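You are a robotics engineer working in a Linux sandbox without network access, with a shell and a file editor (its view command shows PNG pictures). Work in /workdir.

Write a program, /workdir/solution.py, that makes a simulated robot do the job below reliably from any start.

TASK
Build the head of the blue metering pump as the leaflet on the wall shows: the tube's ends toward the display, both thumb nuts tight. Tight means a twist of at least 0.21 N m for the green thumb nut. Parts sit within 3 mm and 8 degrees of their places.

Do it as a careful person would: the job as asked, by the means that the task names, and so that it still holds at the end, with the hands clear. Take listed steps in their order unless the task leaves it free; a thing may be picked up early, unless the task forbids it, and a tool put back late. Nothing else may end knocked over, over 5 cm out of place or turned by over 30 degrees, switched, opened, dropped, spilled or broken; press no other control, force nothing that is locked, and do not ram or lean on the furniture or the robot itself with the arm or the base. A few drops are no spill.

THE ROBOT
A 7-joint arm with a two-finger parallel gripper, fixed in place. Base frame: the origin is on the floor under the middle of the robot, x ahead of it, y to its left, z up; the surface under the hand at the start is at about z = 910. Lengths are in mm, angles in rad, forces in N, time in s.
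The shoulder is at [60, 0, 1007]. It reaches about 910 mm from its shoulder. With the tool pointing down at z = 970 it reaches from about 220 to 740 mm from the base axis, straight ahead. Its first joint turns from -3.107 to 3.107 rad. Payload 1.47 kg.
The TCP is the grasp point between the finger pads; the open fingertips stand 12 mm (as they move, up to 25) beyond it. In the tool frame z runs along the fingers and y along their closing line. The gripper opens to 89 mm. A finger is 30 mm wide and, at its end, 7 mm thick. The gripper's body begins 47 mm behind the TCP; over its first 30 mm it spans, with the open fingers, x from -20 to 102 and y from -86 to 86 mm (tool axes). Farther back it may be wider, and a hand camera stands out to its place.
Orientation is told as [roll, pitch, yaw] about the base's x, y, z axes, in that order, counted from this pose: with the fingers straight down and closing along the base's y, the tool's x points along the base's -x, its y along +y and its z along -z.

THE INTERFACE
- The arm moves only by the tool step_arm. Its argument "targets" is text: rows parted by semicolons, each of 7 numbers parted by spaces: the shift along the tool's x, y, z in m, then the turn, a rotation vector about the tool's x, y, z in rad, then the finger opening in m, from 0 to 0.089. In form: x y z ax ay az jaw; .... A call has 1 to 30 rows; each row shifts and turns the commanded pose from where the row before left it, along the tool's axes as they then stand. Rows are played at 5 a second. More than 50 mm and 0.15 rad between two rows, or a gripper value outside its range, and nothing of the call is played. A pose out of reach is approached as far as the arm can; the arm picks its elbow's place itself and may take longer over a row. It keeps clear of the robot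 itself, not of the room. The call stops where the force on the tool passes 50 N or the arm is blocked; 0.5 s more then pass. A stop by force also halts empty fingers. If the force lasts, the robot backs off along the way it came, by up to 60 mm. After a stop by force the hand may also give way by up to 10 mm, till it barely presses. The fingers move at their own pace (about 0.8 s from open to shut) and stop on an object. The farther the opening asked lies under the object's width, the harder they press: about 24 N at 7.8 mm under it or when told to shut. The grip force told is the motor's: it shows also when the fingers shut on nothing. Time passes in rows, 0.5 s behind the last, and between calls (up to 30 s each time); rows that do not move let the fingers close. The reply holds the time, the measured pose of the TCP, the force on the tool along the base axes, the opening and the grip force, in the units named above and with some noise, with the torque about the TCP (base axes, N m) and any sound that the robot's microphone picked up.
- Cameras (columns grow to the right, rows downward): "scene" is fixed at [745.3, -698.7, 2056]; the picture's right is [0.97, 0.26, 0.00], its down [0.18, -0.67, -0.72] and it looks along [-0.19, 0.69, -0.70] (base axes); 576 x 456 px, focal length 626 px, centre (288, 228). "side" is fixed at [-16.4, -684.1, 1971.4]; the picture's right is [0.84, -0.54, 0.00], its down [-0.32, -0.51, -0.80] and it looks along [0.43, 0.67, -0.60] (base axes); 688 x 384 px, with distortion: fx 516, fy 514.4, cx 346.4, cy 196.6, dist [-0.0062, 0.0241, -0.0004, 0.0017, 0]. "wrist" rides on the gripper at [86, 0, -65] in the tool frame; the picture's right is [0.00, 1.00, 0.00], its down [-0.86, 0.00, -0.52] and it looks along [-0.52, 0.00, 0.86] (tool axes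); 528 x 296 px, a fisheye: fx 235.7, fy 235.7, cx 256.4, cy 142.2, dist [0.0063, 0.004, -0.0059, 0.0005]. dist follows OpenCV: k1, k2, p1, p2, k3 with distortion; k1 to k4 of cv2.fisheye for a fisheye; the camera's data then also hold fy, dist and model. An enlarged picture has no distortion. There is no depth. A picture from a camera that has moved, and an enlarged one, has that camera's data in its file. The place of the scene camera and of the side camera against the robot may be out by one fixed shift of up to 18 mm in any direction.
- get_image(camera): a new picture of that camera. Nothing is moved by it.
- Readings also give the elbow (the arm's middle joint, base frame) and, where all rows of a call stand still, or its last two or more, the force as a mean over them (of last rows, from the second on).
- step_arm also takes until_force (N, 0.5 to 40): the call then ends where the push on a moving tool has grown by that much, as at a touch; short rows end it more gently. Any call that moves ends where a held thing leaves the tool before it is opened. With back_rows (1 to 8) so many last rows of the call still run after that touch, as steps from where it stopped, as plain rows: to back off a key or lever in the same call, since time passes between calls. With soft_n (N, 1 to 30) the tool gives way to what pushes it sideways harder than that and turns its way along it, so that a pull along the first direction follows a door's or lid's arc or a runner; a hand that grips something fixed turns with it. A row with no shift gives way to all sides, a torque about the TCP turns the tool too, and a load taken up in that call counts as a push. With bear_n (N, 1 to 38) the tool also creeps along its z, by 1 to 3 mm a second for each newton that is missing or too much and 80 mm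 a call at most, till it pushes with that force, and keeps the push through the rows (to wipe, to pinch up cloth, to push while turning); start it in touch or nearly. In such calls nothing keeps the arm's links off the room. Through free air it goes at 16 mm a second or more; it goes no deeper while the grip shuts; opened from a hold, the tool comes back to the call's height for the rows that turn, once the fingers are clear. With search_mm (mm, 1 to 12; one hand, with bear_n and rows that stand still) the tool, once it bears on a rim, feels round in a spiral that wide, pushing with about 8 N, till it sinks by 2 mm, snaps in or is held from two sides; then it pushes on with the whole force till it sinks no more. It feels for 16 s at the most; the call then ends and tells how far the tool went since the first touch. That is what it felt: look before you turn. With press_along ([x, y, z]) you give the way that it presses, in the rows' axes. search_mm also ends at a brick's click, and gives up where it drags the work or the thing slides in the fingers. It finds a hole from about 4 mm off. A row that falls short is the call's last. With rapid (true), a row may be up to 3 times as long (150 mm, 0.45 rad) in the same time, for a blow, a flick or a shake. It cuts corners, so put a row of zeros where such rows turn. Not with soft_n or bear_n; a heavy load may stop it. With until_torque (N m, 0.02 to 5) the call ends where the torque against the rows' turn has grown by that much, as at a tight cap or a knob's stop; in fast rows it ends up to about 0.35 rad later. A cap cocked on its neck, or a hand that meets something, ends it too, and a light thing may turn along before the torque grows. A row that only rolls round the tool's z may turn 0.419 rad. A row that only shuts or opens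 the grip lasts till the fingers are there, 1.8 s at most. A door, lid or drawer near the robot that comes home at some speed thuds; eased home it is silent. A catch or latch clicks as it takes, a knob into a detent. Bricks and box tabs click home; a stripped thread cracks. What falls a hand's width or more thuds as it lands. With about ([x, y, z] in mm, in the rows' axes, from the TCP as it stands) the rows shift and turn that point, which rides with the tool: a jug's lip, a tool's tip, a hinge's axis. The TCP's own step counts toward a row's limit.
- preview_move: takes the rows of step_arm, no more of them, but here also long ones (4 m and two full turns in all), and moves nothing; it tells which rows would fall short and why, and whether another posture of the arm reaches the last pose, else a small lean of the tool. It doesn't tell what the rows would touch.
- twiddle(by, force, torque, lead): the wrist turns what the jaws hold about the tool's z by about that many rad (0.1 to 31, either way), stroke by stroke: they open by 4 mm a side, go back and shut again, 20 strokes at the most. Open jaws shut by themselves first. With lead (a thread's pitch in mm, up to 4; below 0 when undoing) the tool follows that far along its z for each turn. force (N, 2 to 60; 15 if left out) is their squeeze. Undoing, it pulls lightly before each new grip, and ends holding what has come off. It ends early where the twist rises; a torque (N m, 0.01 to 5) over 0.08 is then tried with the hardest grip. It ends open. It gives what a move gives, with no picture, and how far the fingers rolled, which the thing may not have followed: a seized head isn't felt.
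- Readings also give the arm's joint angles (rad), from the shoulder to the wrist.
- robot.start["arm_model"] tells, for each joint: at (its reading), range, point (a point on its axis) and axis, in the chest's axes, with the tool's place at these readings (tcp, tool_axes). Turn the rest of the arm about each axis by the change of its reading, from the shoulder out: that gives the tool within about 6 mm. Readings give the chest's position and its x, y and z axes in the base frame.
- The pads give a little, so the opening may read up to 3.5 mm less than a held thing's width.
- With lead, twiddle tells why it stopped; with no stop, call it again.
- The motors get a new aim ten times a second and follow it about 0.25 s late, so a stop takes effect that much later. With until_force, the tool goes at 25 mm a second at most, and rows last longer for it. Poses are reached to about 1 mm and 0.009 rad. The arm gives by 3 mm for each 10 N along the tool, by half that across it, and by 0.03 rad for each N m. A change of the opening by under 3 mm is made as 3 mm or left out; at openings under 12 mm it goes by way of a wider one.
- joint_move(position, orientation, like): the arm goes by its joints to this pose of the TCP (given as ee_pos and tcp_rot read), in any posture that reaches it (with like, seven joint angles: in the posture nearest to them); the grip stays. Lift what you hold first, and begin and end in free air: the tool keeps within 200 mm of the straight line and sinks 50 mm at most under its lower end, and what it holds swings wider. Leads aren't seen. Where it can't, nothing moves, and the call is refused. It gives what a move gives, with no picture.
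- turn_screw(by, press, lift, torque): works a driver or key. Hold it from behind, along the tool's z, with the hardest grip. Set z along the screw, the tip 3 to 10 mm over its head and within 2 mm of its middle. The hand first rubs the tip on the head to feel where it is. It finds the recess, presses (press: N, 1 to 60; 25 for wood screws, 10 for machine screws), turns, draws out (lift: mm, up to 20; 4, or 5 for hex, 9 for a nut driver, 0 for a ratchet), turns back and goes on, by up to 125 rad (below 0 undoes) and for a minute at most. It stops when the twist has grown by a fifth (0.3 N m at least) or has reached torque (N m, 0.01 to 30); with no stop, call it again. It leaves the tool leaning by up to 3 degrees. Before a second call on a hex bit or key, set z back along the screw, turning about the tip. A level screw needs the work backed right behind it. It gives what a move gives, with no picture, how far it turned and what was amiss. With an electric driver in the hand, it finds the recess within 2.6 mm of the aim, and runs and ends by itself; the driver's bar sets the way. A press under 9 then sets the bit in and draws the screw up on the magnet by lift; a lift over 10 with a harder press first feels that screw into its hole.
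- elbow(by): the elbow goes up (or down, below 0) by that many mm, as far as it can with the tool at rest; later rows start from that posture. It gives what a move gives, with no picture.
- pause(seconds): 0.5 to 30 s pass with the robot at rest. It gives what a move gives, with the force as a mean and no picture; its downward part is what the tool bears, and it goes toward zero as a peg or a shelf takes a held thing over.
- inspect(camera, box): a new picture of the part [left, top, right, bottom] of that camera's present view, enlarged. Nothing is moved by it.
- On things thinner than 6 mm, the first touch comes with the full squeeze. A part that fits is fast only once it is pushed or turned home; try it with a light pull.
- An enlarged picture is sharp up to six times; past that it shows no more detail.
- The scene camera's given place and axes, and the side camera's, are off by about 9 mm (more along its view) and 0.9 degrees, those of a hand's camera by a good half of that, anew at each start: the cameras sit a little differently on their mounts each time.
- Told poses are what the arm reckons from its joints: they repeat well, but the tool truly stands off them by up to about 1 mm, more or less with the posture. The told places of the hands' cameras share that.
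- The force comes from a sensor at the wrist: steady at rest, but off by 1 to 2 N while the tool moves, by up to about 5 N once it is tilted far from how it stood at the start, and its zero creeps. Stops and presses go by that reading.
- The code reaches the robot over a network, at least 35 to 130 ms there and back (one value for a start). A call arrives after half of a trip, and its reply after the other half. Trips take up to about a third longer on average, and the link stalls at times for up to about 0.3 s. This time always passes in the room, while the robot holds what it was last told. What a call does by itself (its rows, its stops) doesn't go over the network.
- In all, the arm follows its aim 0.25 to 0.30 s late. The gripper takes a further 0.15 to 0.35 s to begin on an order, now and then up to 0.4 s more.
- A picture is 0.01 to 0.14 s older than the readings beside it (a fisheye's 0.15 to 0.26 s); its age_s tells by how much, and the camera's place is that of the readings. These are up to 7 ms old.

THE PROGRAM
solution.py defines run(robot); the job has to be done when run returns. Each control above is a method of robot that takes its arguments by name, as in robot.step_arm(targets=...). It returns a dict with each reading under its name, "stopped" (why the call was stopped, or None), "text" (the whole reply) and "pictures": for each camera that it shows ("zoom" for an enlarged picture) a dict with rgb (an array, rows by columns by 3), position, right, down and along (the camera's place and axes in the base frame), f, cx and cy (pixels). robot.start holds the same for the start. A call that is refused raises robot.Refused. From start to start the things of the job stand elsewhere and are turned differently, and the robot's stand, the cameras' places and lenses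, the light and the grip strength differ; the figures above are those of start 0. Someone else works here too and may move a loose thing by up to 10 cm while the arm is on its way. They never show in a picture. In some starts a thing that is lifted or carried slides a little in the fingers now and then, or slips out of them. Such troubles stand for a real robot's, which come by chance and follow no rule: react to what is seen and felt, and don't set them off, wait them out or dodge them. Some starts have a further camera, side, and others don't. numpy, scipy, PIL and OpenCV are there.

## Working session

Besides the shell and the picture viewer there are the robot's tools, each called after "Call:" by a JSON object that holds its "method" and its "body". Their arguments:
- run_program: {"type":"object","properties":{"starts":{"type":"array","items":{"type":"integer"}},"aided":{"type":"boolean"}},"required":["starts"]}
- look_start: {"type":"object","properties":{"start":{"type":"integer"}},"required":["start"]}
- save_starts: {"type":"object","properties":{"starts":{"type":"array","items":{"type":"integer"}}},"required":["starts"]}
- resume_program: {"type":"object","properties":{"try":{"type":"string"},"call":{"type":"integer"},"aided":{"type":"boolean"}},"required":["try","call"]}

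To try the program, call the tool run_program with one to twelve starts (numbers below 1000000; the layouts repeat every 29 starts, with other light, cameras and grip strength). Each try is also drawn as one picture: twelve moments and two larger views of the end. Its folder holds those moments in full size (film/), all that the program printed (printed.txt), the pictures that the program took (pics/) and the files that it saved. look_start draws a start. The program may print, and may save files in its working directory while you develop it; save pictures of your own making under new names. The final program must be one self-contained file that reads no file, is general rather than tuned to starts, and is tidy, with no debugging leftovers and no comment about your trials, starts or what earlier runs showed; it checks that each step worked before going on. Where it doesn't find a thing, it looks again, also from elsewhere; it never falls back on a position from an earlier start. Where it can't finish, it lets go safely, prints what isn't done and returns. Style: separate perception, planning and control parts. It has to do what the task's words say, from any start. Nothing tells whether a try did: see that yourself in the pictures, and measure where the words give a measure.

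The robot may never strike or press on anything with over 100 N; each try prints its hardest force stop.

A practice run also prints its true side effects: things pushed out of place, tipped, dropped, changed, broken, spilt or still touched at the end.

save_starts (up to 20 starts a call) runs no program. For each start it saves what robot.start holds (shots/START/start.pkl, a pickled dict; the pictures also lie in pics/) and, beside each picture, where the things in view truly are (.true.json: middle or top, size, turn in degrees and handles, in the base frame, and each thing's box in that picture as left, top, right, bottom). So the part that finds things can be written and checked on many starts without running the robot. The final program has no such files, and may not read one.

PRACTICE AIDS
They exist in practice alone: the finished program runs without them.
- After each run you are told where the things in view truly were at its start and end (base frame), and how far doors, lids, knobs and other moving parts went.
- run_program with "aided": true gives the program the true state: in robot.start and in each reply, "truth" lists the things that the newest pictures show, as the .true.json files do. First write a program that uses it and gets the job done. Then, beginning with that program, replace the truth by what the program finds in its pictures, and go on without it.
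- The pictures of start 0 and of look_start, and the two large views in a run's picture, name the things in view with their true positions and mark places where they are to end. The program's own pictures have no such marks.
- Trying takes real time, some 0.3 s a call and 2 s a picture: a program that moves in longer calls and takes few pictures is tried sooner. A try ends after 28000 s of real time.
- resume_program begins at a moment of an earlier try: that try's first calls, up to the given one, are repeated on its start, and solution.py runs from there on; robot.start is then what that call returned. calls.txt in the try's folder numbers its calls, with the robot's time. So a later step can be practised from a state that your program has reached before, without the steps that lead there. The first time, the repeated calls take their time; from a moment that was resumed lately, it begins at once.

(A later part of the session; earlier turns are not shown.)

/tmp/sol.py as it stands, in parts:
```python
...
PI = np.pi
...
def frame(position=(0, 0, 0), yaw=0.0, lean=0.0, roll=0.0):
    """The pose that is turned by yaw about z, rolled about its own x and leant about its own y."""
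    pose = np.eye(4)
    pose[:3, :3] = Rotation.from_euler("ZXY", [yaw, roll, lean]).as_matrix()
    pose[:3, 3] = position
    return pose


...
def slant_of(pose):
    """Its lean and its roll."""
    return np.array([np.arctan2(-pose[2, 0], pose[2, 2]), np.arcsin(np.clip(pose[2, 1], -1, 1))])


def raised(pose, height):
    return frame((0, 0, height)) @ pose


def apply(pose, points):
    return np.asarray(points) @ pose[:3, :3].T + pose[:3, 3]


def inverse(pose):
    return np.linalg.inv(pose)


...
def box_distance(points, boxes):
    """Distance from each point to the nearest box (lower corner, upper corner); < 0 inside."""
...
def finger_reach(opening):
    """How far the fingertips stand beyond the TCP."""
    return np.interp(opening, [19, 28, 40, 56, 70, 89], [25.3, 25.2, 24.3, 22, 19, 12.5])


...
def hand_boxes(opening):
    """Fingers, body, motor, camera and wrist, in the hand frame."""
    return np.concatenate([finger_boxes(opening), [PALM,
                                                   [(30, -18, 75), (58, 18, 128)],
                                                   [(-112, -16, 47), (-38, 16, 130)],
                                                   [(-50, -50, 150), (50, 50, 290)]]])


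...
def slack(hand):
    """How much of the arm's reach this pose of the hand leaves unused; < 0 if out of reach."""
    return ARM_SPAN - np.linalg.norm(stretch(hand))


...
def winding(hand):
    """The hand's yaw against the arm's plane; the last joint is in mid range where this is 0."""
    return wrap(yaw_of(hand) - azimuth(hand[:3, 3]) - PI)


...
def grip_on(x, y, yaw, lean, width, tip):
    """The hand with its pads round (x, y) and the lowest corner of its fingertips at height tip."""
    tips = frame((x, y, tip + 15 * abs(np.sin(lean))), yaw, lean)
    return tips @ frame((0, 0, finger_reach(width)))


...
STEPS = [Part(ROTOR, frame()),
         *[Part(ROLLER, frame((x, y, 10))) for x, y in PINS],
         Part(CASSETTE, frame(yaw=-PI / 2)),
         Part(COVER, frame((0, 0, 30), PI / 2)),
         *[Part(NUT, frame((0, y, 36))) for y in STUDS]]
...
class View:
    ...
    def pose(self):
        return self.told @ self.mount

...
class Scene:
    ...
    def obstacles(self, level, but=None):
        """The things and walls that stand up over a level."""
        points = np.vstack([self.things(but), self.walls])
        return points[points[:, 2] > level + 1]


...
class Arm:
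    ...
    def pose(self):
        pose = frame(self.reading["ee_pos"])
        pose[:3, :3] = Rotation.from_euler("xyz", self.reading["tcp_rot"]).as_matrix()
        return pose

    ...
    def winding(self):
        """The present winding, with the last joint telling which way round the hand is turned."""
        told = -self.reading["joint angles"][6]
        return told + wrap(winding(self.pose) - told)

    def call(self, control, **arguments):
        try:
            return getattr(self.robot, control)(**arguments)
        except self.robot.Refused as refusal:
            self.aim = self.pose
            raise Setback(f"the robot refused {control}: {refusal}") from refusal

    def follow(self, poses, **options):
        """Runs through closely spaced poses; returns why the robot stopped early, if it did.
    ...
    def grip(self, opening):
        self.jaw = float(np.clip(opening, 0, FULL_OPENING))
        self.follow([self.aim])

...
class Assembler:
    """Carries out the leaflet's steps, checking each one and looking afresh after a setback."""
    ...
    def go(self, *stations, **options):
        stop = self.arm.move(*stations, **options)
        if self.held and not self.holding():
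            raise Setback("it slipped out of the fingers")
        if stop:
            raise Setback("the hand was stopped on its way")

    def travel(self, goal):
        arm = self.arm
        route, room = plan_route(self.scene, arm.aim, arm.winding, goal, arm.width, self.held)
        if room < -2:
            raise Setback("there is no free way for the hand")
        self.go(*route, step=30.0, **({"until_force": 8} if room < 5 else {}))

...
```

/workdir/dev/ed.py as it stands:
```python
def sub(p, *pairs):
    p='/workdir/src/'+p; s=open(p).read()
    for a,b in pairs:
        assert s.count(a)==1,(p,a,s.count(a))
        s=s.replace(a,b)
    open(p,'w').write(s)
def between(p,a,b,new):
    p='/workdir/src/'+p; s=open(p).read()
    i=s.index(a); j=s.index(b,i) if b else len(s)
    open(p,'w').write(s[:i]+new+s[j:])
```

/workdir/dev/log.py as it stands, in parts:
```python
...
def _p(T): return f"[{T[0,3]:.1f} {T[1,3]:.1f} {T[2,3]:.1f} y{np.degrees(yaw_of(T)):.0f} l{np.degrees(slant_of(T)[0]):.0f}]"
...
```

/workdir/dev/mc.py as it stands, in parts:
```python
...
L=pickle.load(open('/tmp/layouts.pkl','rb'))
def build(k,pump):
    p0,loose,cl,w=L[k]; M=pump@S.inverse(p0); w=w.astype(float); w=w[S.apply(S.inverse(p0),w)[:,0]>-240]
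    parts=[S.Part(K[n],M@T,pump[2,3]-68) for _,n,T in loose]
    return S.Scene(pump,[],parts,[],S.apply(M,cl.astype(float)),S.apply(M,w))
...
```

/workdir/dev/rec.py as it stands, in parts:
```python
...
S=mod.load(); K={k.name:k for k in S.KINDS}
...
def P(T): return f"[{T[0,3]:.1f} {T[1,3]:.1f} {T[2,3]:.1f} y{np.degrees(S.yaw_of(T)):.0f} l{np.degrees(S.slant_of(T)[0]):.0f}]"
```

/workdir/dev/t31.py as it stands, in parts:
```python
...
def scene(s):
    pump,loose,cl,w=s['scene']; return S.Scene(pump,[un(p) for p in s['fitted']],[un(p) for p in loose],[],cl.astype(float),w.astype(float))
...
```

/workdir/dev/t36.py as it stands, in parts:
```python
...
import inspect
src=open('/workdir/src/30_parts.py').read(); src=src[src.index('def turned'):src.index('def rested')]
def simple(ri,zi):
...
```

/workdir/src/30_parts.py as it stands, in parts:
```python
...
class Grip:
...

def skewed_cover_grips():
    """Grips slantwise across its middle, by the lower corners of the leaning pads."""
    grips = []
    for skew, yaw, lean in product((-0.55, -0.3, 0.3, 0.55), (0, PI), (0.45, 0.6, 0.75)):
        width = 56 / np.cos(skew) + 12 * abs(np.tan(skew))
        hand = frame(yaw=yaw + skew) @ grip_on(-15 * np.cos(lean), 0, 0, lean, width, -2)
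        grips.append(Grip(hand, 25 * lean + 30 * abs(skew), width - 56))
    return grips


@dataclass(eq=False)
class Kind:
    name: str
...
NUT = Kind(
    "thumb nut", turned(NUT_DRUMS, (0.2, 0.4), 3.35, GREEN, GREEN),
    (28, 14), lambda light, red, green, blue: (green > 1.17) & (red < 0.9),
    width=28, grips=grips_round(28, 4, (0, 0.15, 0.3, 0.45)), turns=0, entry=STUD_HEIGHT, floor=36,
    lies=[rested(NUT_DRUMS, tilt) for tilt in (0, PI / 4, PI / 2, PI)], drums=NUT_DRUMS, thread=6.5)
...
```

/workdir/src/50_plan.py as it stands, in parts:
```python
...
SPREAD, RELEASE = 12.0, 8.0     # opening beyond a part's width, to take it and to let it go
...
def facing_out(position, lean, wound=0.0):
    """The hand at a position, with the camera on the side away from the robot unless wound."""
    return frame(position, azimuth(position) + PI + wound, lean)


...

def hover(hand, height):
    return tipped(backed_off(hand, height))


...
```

```bash
cd /workdir/dev; cat > t41.py <<'E'
from mc import *
from itertools import product
for a in sys.argv[1:]:
    k,s=map(int,a.split(':'))
    sc=build(k,L[s][0]); sc.fitted=[S.STEPS[0],*S.STEPS[1:6]]; sc.loose=[p for p in sc.loose if p.kind in (S.COVER,S.NUT)]
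    part=[p for p in sc.loose if p.kind is S.COVER][0]
    print('cover in pump',P(S.inverse(sc.pump)@part.pose), part.level)
    pts=sc.obstacles(part.level,part)
    rows=[]
    for skew,yaw,lean,x,roll in product((-.65,-0.55,-.45,-0.3,-.15,.15,0.3,.45,0.55,.65),(0,np.pi),(0.3,0.375,0.45,.525,0.6,.675,0.75),(-20,0,20),(0,-.1,.1)):
        width=56/np.cos(skew)+12*abs(np.tan(skew))
        g=S.frame((x,0,0),yaw=yaw+skew)@S.frame((0,0,3),roll=roll)@S.frame((0,0,-3))@S.grip_on(-15*np.cos(lean),0,0,lean,width,-2-40*abs(roll))
        h=part.pose@g; bx=S.hand_boxes(width+12)
        if S.slack(h)>-2 and abs(S.winding(h))<2.9:
            loc=S.apply(S.inverse(h),pts); d=S.box_distance(loc,bx); i=d.argmin()
            rows.append((d[i],x,roll,f"sk{skew} x{x} {S.slant_of(h)} sl{S.slack(h):.0f} room{d[i]:.0f} at pump {S.apply(S.inverse(sc.pump),pts[i]).round()} hand {loc[i].round()}"))
    rows=sorted(rows,reverse=True)
    for r in rows[:4]+[r for r in rows if r[1]==0 and r[2]][:3]+[r for r in rows if r[1]==0 and not r[2]][:4]: print(r[3])
E
python3 t41.py 28:28 15:28 0:28
```

```text
cover in pump [109.7 159.4 -49.7 y-90 l0] 908.8075263285924
sk-0.55 x-20 [0.68 0.1 ] sl9 room13 at pump [60. 75.  0.] hand [71. 16. 96.]
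sk-0.45 x-20 [0.68 0.1 ] sl3 room13 at pump [60. 75.  0.] hand [71.  5. 96.]
sk-0.65 x-20 [0.68 0.1 ] sl13 room10 at pump [175. 164. -30.] hand [-18.  63. -17.]
sk-0.65 x-20 [0.6 0.1] sl-0 room10 at pump [175. 164. -30.] hand [-19.  63. -15.]
sk-0.65 x0 [0.6 0.1] sl8 room7 at pump [60. 75.  0.] hand [65. 16. 84.]
sk-0.55 x0 [0.6 0.1] sl4 room7 at pump [60. 75.  0.] hand [65.  6. 83.]
sk-0.45 x0 [0.6 0.1] sl-2 room6 at pump [60. 75.  0.] hand [64. -4. 82.]
sk-0.55 x0 [0.68 0.  ] sl5 room1 at pump [60. 75.  0.] hand [59.  1. 84.]
sk-0.65 x0 [0.68 0.  ] sl12 room1 at pump [60. 75.  0.] hand [59. 11. 85.]
sk-0.55 x0 [0.75 0.  ] sl17 room-7 at pump [60. 75.  0.] hand [51.  1. 87.]
sk-0.45 x0 [0.75 0.  ] sl8 room-7 at pump [60. 75.  0.] hand [51. -8. 85.]
cover in pump [128.1 73.3 -50.0 y-89 l0] 908.8075263285924
sk-0.65 x-20 [ 0.68 -0.1 ] sl5 room-5 at pump [62. 60. -0.] hand [ 33. -38.  66.]
sk-0.65 x-20 [0.53 0.1 ] sl1 room-6 at pump [60. 75.  0.] hand [ 32. -39.  64.]
sk-0.55 x0 [ 0.68 -0.1 ] sl-1 room-7 at pump [60. 75.  0.] hand [ 10. -64.  42.]
sk-0.55 x0 [ 0.6 -0. ] sl-1 room-7 at pump [62. 48. -0.] hand [ 31. -44.  56.]
sk-0.55 x0 [ 0.68 -0.1 ] sl-1 room-7 at pump [60. 75.  0.] hand [ 10. -64.  42.]
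sk-0.3 x0 [0.68 0.1 ] sl2 room-8 at pump [62. 48. -0.] hand [ 10. -51.  54.]
sk-0.45 x0 [ 0.75 -0.1 ] sl-2 room-9 at pump [60. 75.  0.] hand [  1. -67.  35.]
sk-0.55 x0 [ 0.6 -0. ] sl-1 room-7 at pump [62. 48. -0.] hand [ 31. -44.  56.]
sk-0.45 x0 [ 0.68 -0.  ] sl2 room-8 at pump [60. 75.  0.] hand [  3. -63.  38.]
sk-0.65 x0 [ 0.6 -0. ] sl7 room-9 at pump [62. 56.  0.] hand [ 29. -43.  57.]
sk-0.55 x0 [ 0.68 -0.  ] sl12 room-10 at pump [62. 43.  0.] hand [ 28. -42.  59.]
cover in pump [119.5 85.0 -49.8 y88 l-0] 908.8075263285924
sk-0.65 x20 [0.53 0.1 ] sl6 room1 at pump [60. 75.  0.] hand [ 39. -23.  65.]
sk-0.65 x20 [0.6 0. ] sl9 room-2 at pump [60. 75.  0.] hand [ 36. -28.  62.]
sk-0.55 x20 [0.53 0.1 ] sl2 room-2 at pump [60. 75.  0.] hand [ 36. -29.  62.]
sk-0.65 x20 [ 0.6 -0.1] sl-0 room-2 at pump [60. 75.  0.] hand [ 36. -32.  62.]
sk-0.65 x0 [ 0.6 -0.1] sl6 room-8 at pump [60. 75.  0.] hand [ 23. -44.  52.]
sk-0.65 x0 [0.45 0.1 ] sl-2 room-8 at pump [60. 75.  0.] hand [ 30. -35.  58.]
sk-0.45 x0 [0.53 0.1 ] sl4 room-11 at pump [62. 60. -0.] hand [ 27. -34.  56.]
sk-0.55 x0 [0.6 0. ] sl9 room-9 at pump [62. 60. -0.] hand [ 29. -34.  54.]
sk-0.45 x0 [0.6 0. ] sl1 room-9 at pump [60. 60.  0.] hand [ 27. -41.  51.]
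sk-0.65 x0 [0.53 0.  ] sl1 room-10 at pump [60. 75.  0.] hand [ 28. -40.  52.]
sk-0.65 x0 [0.6 0. ] sl16 room-11 at pump [60. 75.  0.] hand [ 23. -40.  53.]
```

```bash
cd /workdir/dev; cat > /tmp/p5.py <<'E'
from ed import *
between('30_parts.py','def skewed_cover_grips():','@dataclass(eq=False)\nclass Kind','''def skewed_cover_grips():
    """Grips slantwise across its middle, by the lower corners of the leaning pads."""
    grips = []
    for skew, side, yaw, lean in product((0.35, 0.5, 0.65), (-1, 1), (0, PI),
                                         np.linspace(0.45, 0.75, 7)):
        width = 56 / np.cos(skew) + 13 * np.tan(skew)
        hand = frame(yaw=yaw + side * skew) @ grip_on(2 - 15 * np.cos(lean), 0, 0, lean, width, 0)
        grips.append(Grip(hand, 25 * lean + 20 * skew, width - 56))
    return grips


''')
sub('50_plan.py',('def hover(','''def plan_stroke(nut):
    """The hand's poses for a clockwise stroke on a nut; it leans only if the reach asks for it."""
    for lean in np.arange(0, 0.51, 0.1):
        hand = frame((0, 0, 9.5), lean=lean) @ frame((0, 0, finger_reach(NUT.width)))
        stroke = [facing_out(nut[:3, 3], 0.0, wound) @ hand for wound in np.linspace(0.7, -0.7, 11)]
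        if min(slack(raised(pose, 10)) for pose in stroke) > 0:
            break
    return stroke


def hover('''))
E
PYTHONPATH=. python3 /tmp/p5.py
cat > one.py <<'E'

def _tighten(self, nut):
    arm = self.arm
    arm.grip(NUT.width + SPREAD)
    stroke = plan_stroke(self.scene.pump @ nut.pose)
    print('  lean', slant_of(stroke[0]), [round(slack(p)) for p in stroke])
    self.travel(hover(stroke[5], 35))
    self.go(stroke[5], step=5.0, until_force=6)
    self.go(*stroke[4::-1])
    for k in range(50):
        r0 = arm.reading
        arm.grip(NUT.width - 10)
        r1 = arm.reading
        stop = arm.follow(stroke[1:], until_torque=0.3)
        r2 = arm.reading
        print(f"  stroke {k} t={r2['time_s']} free {r0['ft_torque'][2]} shut F{r1['ft_force']} {r1['ft_torque'][2]} w{r1['width']} end F{r2['ft_force']} T{r2['ft_torque']} {_p(arm.pose)} el{r2['elbow']} {stop}")
        if stop:
            print('  ', r2['text'][:400])
            r=arm.call('pause',seconds=1); print('   pause', r['ft_force'], r['ft_torque'])
        arm.grip(NUT.width + 8)
        if stop: break
        arm.follow(stroke[-2::-1])
    self.go(hover(arm.aim, 30))
Assembler.tighten = _tighten
E
python3 mc.py cov 28:28; python3 res.py 050_start24:252 050_start28:125 /workdir/dev/one.py
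```

```text
28:28 STAGE cov r821 x-0 ex24 l0.65 ro0.00 w0.5 room3 sl8 to15 carry15 ->r637 free15 | cov r637 x7 ex0 l0.30 ro-0.00 w-0.4 room15 sl129 to15 carry14 seat15 top8 12s
050_start24:252 549.1 fitted ['rotor', 'roller', 'roller', 'roller', 'roller', 'cassette', 'cover', 'thumb nut']
050_start28:125 201.7 fitted ['rotor', 'roller', 'roller', 'roller', 'roller']
```

Call:
{"method": "resume_program", "body": {"try": "runs/050_start24", "call": 252}}

```text
start 24: the program ran to its end; ended at 846 s after 159 calls; force stops 0; side effects: none; picture: runs/052_start24/film.png
truly, at the start (base frame, mm): yellow pump rotor middle [64.0, 567.0, 924.0], turned -127.0 degrees; pump roller middle [307.0, 516.0, 919.0], turned 91.0 degrees; pump roller middle [266.0, 473.0, 919.0], turned -9.0 degrees; pump roller middle [194.0, 468.0, 919.0], turned -82.0 degrees; pump roller middle [90.0, 624.0, 919.0], turned 155.0 degrees; red tube cassette middle [-15.0, 673.0, 925.0], turned -99.0 degrees; clear pump cover middle [145.0, 788.0, 931.0], turned -55.0 degrees; green thumb nut middle [452.0, 520.0, 918.0], turned 100.0 degrees; green thumb nut middle [127.0, 490.0, 918.0], turned 80.0 degrees; dirty beaker middle [509.0, 453.0, 946.0], turned 15.0 degrees
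truly, at the end (base frame, mm): yellow pump rotor middle [244.0, 626.0, 992.0], turned -134.0 degrees; pump roller middle [259.0, 641.0, 997.0], turned 75.0 degrees; pump roller middle [228.0, 610.0, 997.0], turned 9.0 degrees; pump roller middle [260.0, 611.0, 997.0], turned -61.0 degrees; pump roller middle [228.0, 641.0, 997.0], turned -163.0 degrees; red tube cassette middle [244.0, 627.0, 993.0], turned -45.0 degrees; clear pump cover middle [244.0, 626.0, 1011.0], turned -45.0 degrees; green thumb nut middle [206.0, 663.0, 1022.0], turned 129.0 degrees; green thumb nut middle [281.0, 588.0, 1022.0], turned 51.0 degrees; metering pump middle [244.0, 626.0, 971.0], turned -45.0 degrees; cover rest middle [145.0, 788.0, 919.0], turned -55.0 degrees; medium measuring cylinder middle [438.0, 764.0, 1010.0], turned -45.0 degrees; kitchen scale tare button middle [282.0, 869.0, 929.0], slid to -0.0 (shut 0.0, open 2.0); leaflet middle [466.0, 1011.0, 1285.0], turned -45.0 degrees; kitchen scale middle [304.0, 969.0, 919.0], turned -45.0 degrees; reagent bottle cap middle [558.0, 856.0, 1040.0], turned -53.0 degrees
truly, parts that move: kitchen scale tare button slides from 0 (shut) to 2 (open) mm: -0 at the start, -0 to -0 on the way, -0 at the end
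ee_pos: [204.4, 658.3, 1048.7] | tcp_rot: [0.007, 0.201, -1.737] | ft_force: [1.2, -0.9, -0.6] | ft_torque: [0.0, 0.05, -0.01] | width: 27.4 | grasp_force: 23.1 | joint angles: [0.845, 0.744, 0.948, 1.045, -0.632, 1.403, 0. | elbow: [175.1, 193.1, 1202.0] | joints allow a turn about the tool's z of: [2.967, -3.316] | chest position: [0.1, -0.0, 1006.9] | chest axes: [[1.0, 0.0001, -0.0001], [-0.0001 | The pump head is built.
```

Call:
{"method": "resume_program", "body": {"try": "runs/050_start28", "call": 125}}

```text
start 28: the program ran to its end; ended at 1030 s after 441 calls; force stops 0; side effects: none; picture: runs/053_start28/film.png
truly, at the start (base frame, mm): yellow pump rotor middle [138.0, 500.0, 924.0], turned -41.0 degrees; pump roller middle [531.0, 373.0, 919.0], turned -165.0 degrees; pump roller middle [396.0, 409.0, 919.0], turned -129.0 degrees; pump roller middle [436.0, 391.0, 919.0], turned 145.0 degrees; pump roller middle [422.0, 478.0, 919.0], turned -52.0 degrees; red tube cassette middle [173.0, 674.0, 925.0], turned 161.0 degrees; clear pump cover middle [314.0, 781.0, 931.0], turned -45.0 degrees; green thumb nut middle [319.0, 465.0, 918.0], turned -13.0 degrees; green thumb nut middle [335.0, 300.0, 918.0], turned 147.0 degrees
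truly, at the end (base frame, mm): yellow pump rotor middle [350.0, 590.0, 992.0], turned -44.0 degrees; pump roller middle [366.0, 575.0, 997.0], turned -180.0 degrees; pump roller middle [334.0, 606.0, 997.0], turned 11.0 degrees; pump roller middle [335.0, 575.0, 997.0], turned 167.0 degrees; pump roller middle [365.0, 606.0, 997.0], turned -37.0 degrees; red tube cassette middle [351.0, 591.0, 993.0], turned -45.0 degrees; clear pump cover middle [349.0, 591.0, 1011.0], turned -45.0 degrees; green thumb nut middle [387.0, 553.0, 1022.0], turned -1.0 degrees; green thumb nut middle [312.0, 628.0, 1022.0], turned 157.0 degrees; metering pump middle [350.0, 591.0, 971.0], turned -45.0 degrees; cover rest middle [314.0, 781.0, 919.0], turned -45.0 degrees; medium measuring cylinder middle [544.0, 729.0, 1010.0], turned -45.0 degrees; kitchen scale tare button middle [388.0, 834.0, 929.0], slid to -0.0 (shut 0.0, open 2.0); leaflet middle [572.0, 976.0, 1285.0], turned -45.0 degrees; kitchen scale middle [410.0, 934.0, 919.0], turned -45.0 degrees; reagent bottle cap middle [664.0, 821.0, 1040.0], turned -53.0 degrees
truly, parts that move: kitchen scale tare button slides from 0 (shut) to 2 (open) mm: -0 at the start, -0 to -0 on the way, -0 at the end; top wide drawer slides from 0 (shut) to 420 (open) mm: 0 at the start, 0 to 0 on the way, 0 at the end; middle wide drawer slides from 0 (shut) to 420 (open) mm: 0 at the start, 0 to 0 on the way, 0 at the end
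ition: [-0.2, 0.1, 1006.9] | chest axes: [[1.0, 0.0, 0.0], [0.0, 1.0, 0. | ee_pos: [311.0, 624.0, 1048.6] | tcp_rot: [-0.001, 0.204, -1.714] | ft_force: [-1.3, 1.3, 0.2] | ft_torque: [-0.06, -0.02, -0.24] | width: 27.2 | grasp_force: 22.5 | joint angles: [-1.525, -0.686, 2.349, 1.058, 0.564, 1.382, - | elbow: [88.1, 216.0, 1210.0] | joints allow a turn about the tool's z of: [3.665, -2.618] | chest position: [-0.2, 0.1, 1006.9] | chest axes: [[1.0, 0.0, 0.0], [0.0, 1.0, | The pump head is built.
```

```bash
cd /workdir; grep -A60 "tighten" runs/052_start24/log.txt | grep -v "^  #.*step" | cut -c1-250 | (head -6; echo; tail -12); echo ==========; grep -v "stroke\|calibrate" runs/053_start28/log.txt | cut -c1-250 | head -60; grep "stroke" runs/053_start28/log.txt | grep -B2 "stopped" | cut -c1-250; grep pause runs/053_start28/log.txt
```

```text
#292 t=590.7 tighten thumb nut at [226.0 586.3 1112.9 y3 l-0]
  lean [0.2 0. ] [16, 21, 25, 28, 29, 30, 29, 28, 25, 21, 16]
  stroke 0 t=618.8 free 0.03 shut F[2.0, 1.2, -0.6] 0.01 w28.1 end F[2.7, -1.1, -0.1] T[0.11, 0.12, 0.03] [201.4 659.9 1047.7 y-143 l11] el[153.0, 218.1, 1186.8] None
  stroke 1 t=626.4 free 0.04 shut F[2.2, 2.1, -0.5] 0.01 w27.7 end F[3.3, 4.1, 0.0] T[0.14, 0.06, 0.07] [201.2 659.9 1048.6 y-142 l12] el[155.0, 216.1, 1188.9] None
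  stroke 2 t=635.1 free 0.05 shut F[2.6, 1.6, -0.6] 0.03 w27.4 end F[2.5, 4.1, -0.1] T[0.18, 0.06, 0.06] [201.1 659.8 1047.1 y-142 l11] el[152.8, 217.2, 1187.9] None
  stroke 3 t=643.7 free 0.02 shut F[2.0, 1.6, -0.7] -0.01 w28.1 end F[1.5, 0.3, 0.3] T[0.08, 0.12, 0.05] [200.7 659.3 1048.8 y-142 l11] el[151.1, 217.1, 1188.9] None

==========
#127 t=203.8 survey  at [351.4 570.7 1209.7 y-177 l16]
  #163 map_bench: pump [349.2 591.6 978.7 y45 l-0] cov[313.9 781.3 932.0 y-44 l0]; cas[173.8 676.0 925.8 y161 l-0]; thu[318.8 466.0 918.7 y0 l-0]; thu[335.1 301.9 918.7 y-0 l-0]
#163 t=240.4 install cassette at [328.5 541.3 1127.2 y-8 l0]
  #163 plan_transfer: hand=[115.7 699.3 941.8 y161 l-0] roll=-0.15 wind=-1.82 slack=28 room=15.0 LANDING=[477.5 335.8 941.7 y-60 l-0]
  #167 identify: cassette off=[-1.1  -0.69] at [172.7  675.27 925.68] tilt=0 agree=1.00
  #170 refine: cassette off=[ 0.36 -0.08 -0.42] agree=0.95
#171 t=277.0 set_down  at [114.4 698.6 945.4 y161 l-0]
  #174 t=288.8 step until_force=4 STOP=stopped in row 10: the force on the tool changed by as much as was ask  [477.3, 335.3, 945.3] w=34.0 F=[-0.4, -0.3, 0.5]
cassette: it lay badly, so it was first set down anew
#175 t=290.0 let_go  at [477.3 335.3 945.3 y-60 l-0]
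#176 t=292.7 survey  at [441.0 302.1 1209.5 y-60 l-0]
  #211 map_bench: pump [349.1 591.7 978.2 y45 l-0] cov[314.4 782.1 931.5 y-45 l0]; cas[446.6 392.3 925.4 y-59 l-0]; thu[318.3 466.4 918.2 y0 l-0]; thu[334.7 302.0 918.2 y-0 l0]
#211 t=328.7 install cassette at [324.7 541.5 1124.8 y-7 l0]
  #211 plan_transfer: hand=[480.2 327.0 946.7 y121 l-26] roll=0.00 wind=-1.69 slack=159 room=15.0 seat=[397.4 536.4 1014.5 y135 l-26]
  #215 identify: cassette off=[ 0.29 -0.92] at [446.92 391.34 925.53] tilt=0 agree=1.00
  #218 refine: cassette off=[ 0.06 -0.15 -0.16] agree=0.86
#219 t=361.0 insert cassette at [480.7 326.6 946.8 y121 l-26]
  #221 fit: plate change=[ 0.51 -0.79  0.58] 0.02 n=102 agree=1.00
  #222 find_in_hand: cassette change=[ 0.   -0.09 -0.17] [0.03 0.13 0.29] agree=0.80
  #229 refine: cassette off=[ 0.01 -0.36 -0.39] agree=0.89
#229 t=380.1 install cover at [397.3 535.6 1087.3 y135 l-26]
  #230 t=382.0 elbo  STOP=None  [397.3, 535.6, 1087.2] w=41.6 F=[-0.2, 0.3, -0.2]
  #230 plan_transfer: hand=[314.3 782.6 949.9 y-82 l37] roll=0.00 wind=0.46 slack=7 room=3.1 LANDING=[148.6 692.0 938.9 y-37 l37]
  LOW ELBOW 233 [204.1, 245.8, 1092.2]
  #234 identify: cover off=[ 0.58 -1.45] at [314.96 780.61 930.92] tilt=0 agree=0.99
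  #237 refine: cover off=[-1.52  0.56 -0.5 ] agree=0.99
#238 t=407.1 set_down  at [314.8 780.9 953.8 y-82 l38]
  #240 t=414.2 step until_force=4 STOP=stopped in row 10: the held thing left the tool  [149.7, 692.5, 943.5] w=46.0 F=[-0.4, 0.0, 0.6]
  LOW ELBOW 240 [264.0, 182.0, 1126.1]
cover: it lay badly, so it was first set down anew
#241 t=415.4 let_go  at [149.7 692.5 943.4 y-37 l37]
#242 t=418.1 survey  at [143.5 641.8 1209.9 y-37 l37]
  #243 t=419.9 elbo  STOP=None  [143.6, 641.9, 1209.8] w=58.0 F=[-0.2, 0.4, -0.1]
  #278 map_bench: pump [348.9 591.7 978.3 y45 l-0] cov[140.0 691.8 913.5 y-21 l0]; thu[318.7 466.6 918.4 y0 l-0]; thu[335.3 302.5 918.3 y0 l-0]
#278 t=456.2 install cover at [325.3 541.7 1124.0 y-8 l0]
  #278 plan_transfer: hand=[148.9 688.3 938.4 y-21 l26] roll=0.00 wind=1.33 slack=23 room=15.0 seat=[355.7 584.9 1036.1 y-45 l26]
  #281 identify: cover off=[ 0.63 -0.89] at [140.64 690.91 912.67] tilt=0 agree=1.00
  #284 refine: cover off=[-0.11 -0.09 -0.15] agree=0.99
#285 t=482.8 insert cover at [150.4 687.7 937.7 y-21 l26]
  #287 fit: plate change=[ 0.65 -0.32  0.01] 0.05 n=26 agree=1.00
  #288 find_in_hand: cover change=[ 0.06  0.57 -0.06] [ 0.04 -0.02 -0.42] agree=0.80
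  #295 refine: cover off=[-0.65  0.09 -0.29] agree=0.76
#295 t=500.3 install thumb nut at [355.6 584.0 1078.6 y-44 l26]
  #295 plan_transfer: hand=[311.5 464.7 940.5 y-165 l17] roll=0.00 wind=-0.81 slack=207 room=13.6 seat=[380.7 550.3 1044.4 y-150 l17]
  #298 identify: thumb nut off=[ 0.08 -1.19] at [318.78 465.39 918.26] tilt=0 agree=0.93
  #301 refine: thumb nut off=[ 0.18  0.1  -0.01] agree=0.80
#302 t=515.4 insert thumb nut at [311.4 463.4 940.6 y-165 l17]
  #304 fit: plate change=[-0.5   0.06 -0.  ] -0.04 n=59 agree=1.00
  #305 find_in_hand: thumb nut change=[ 0.34 -0.67 -0.06] [-0.02 -0.03 -0.  ] agree=0.75
  #309 t=528.2 step until_force=5 STOP=stopped in row 12: the force on the tool changed by as much as was ask  [380.3, 549.4, 1050.1] w=27.9 F=[0.1, 0.2, 0.0]
  #312 refine: thumb nut off=[ 0.19  0.31 -0.13] agree=0.80
#312 t=530.8 tighten thumb nut at [380.5 549.7 1081.1 y-149 l17]
  lean [-0.  0.] [6, 6, 6, 6, 6, 6, 6, 6, 6, 6, 6]
  #426 t=757.8 step until_torque=0.3 STOP=stopped in row 2: the torque grew by the amount asked  [386.5, 554.4, 1048.8] w=27.6 F=[-1.0, 0.1, -0.5]
   time_s: 757.8
ee_pos: [386.5, 554.4, 1048.8]
tcp_rot: [-0.002, 0.002, -1.476]
ft_force: [-1.0, 0.1, -0.5]
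ft_torque: [-0.01, -0.1, -0.15]
width: 27.6
  stroke 25 t=743.5 free -0.01 shut F[-1.5, -0.3, 0.0] 0.0 w27.6 end F[1.9, 0.4, 0.2] T[-0.1, -0.23, 0.02] [387.4 553.6 1049.0 y-161 l0] el[138.0, 232.0, 1175.8] None
  stroke 26 t=751.5 free -0.01 shut F[-1.7, -0.8, -0.7] 0.01 w27.9 end F[0.0, -3.7, -0.6] T[-0.04, -0.04, 0.11] [387.2 553.5 1048.7 y-160 l0] el[139.0, 232.9, 1174.0] None
  stroke 27 t=757.8 free -0.01 shut F[-0.6, -0.5, -0.3] 0.06 w27.6 end F[-1.0, 0.1, -0.5] T[-0.01, -0.1, -0.15] [386.5 554.4 1048.8 y-85 l0] el[145.0, 226.9, 1179.8] stopped in row 2: the torque grew by the amount asked; the commanded pose is now the
--
  stroke 25 t=1008.7 free -0.03 shut F[0.5, 0.8, 0.0] -0.03 w27.9 end F[-1.1, 1.7, 2.7] T[-0.06, -0.06, -0.06] [307.4 625.9 1049.1 y-152 l12] el[70.9, 236.9, 1186.8] None
  stroke 26 t=1016.7 free -0.02 shut F[-1.1, -0.4, -0.1] -0.03 w27.2 end F[-0.7, -0.4, -0.1] T[-0.04, -0.15, 0.14] [307.2 625.9 1048.4 y-152 l11] el[72.3, 238.0, 1186.0] None
  stroke 27 t=1024.1 free -0.03 shut F[-1.8, -0.7, 0.1] 0.0 w27.9 end F[-1.3, 1.3, 0.2] T[-0.06, -0.02, -0.24] [311.0 624.0 1048.6 y-98 l12] el[88.1, 216.0, 1210.0] stopped in row 5: the torque grew by the amount asked; the commanded pose is now the 
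   pause [-0.4, -0.1, -0.3] [0.04, 0.1, -0.01]
   pause [-0.8, 0.9, -0.1] [-0.01, 0.04, -0.13]
```

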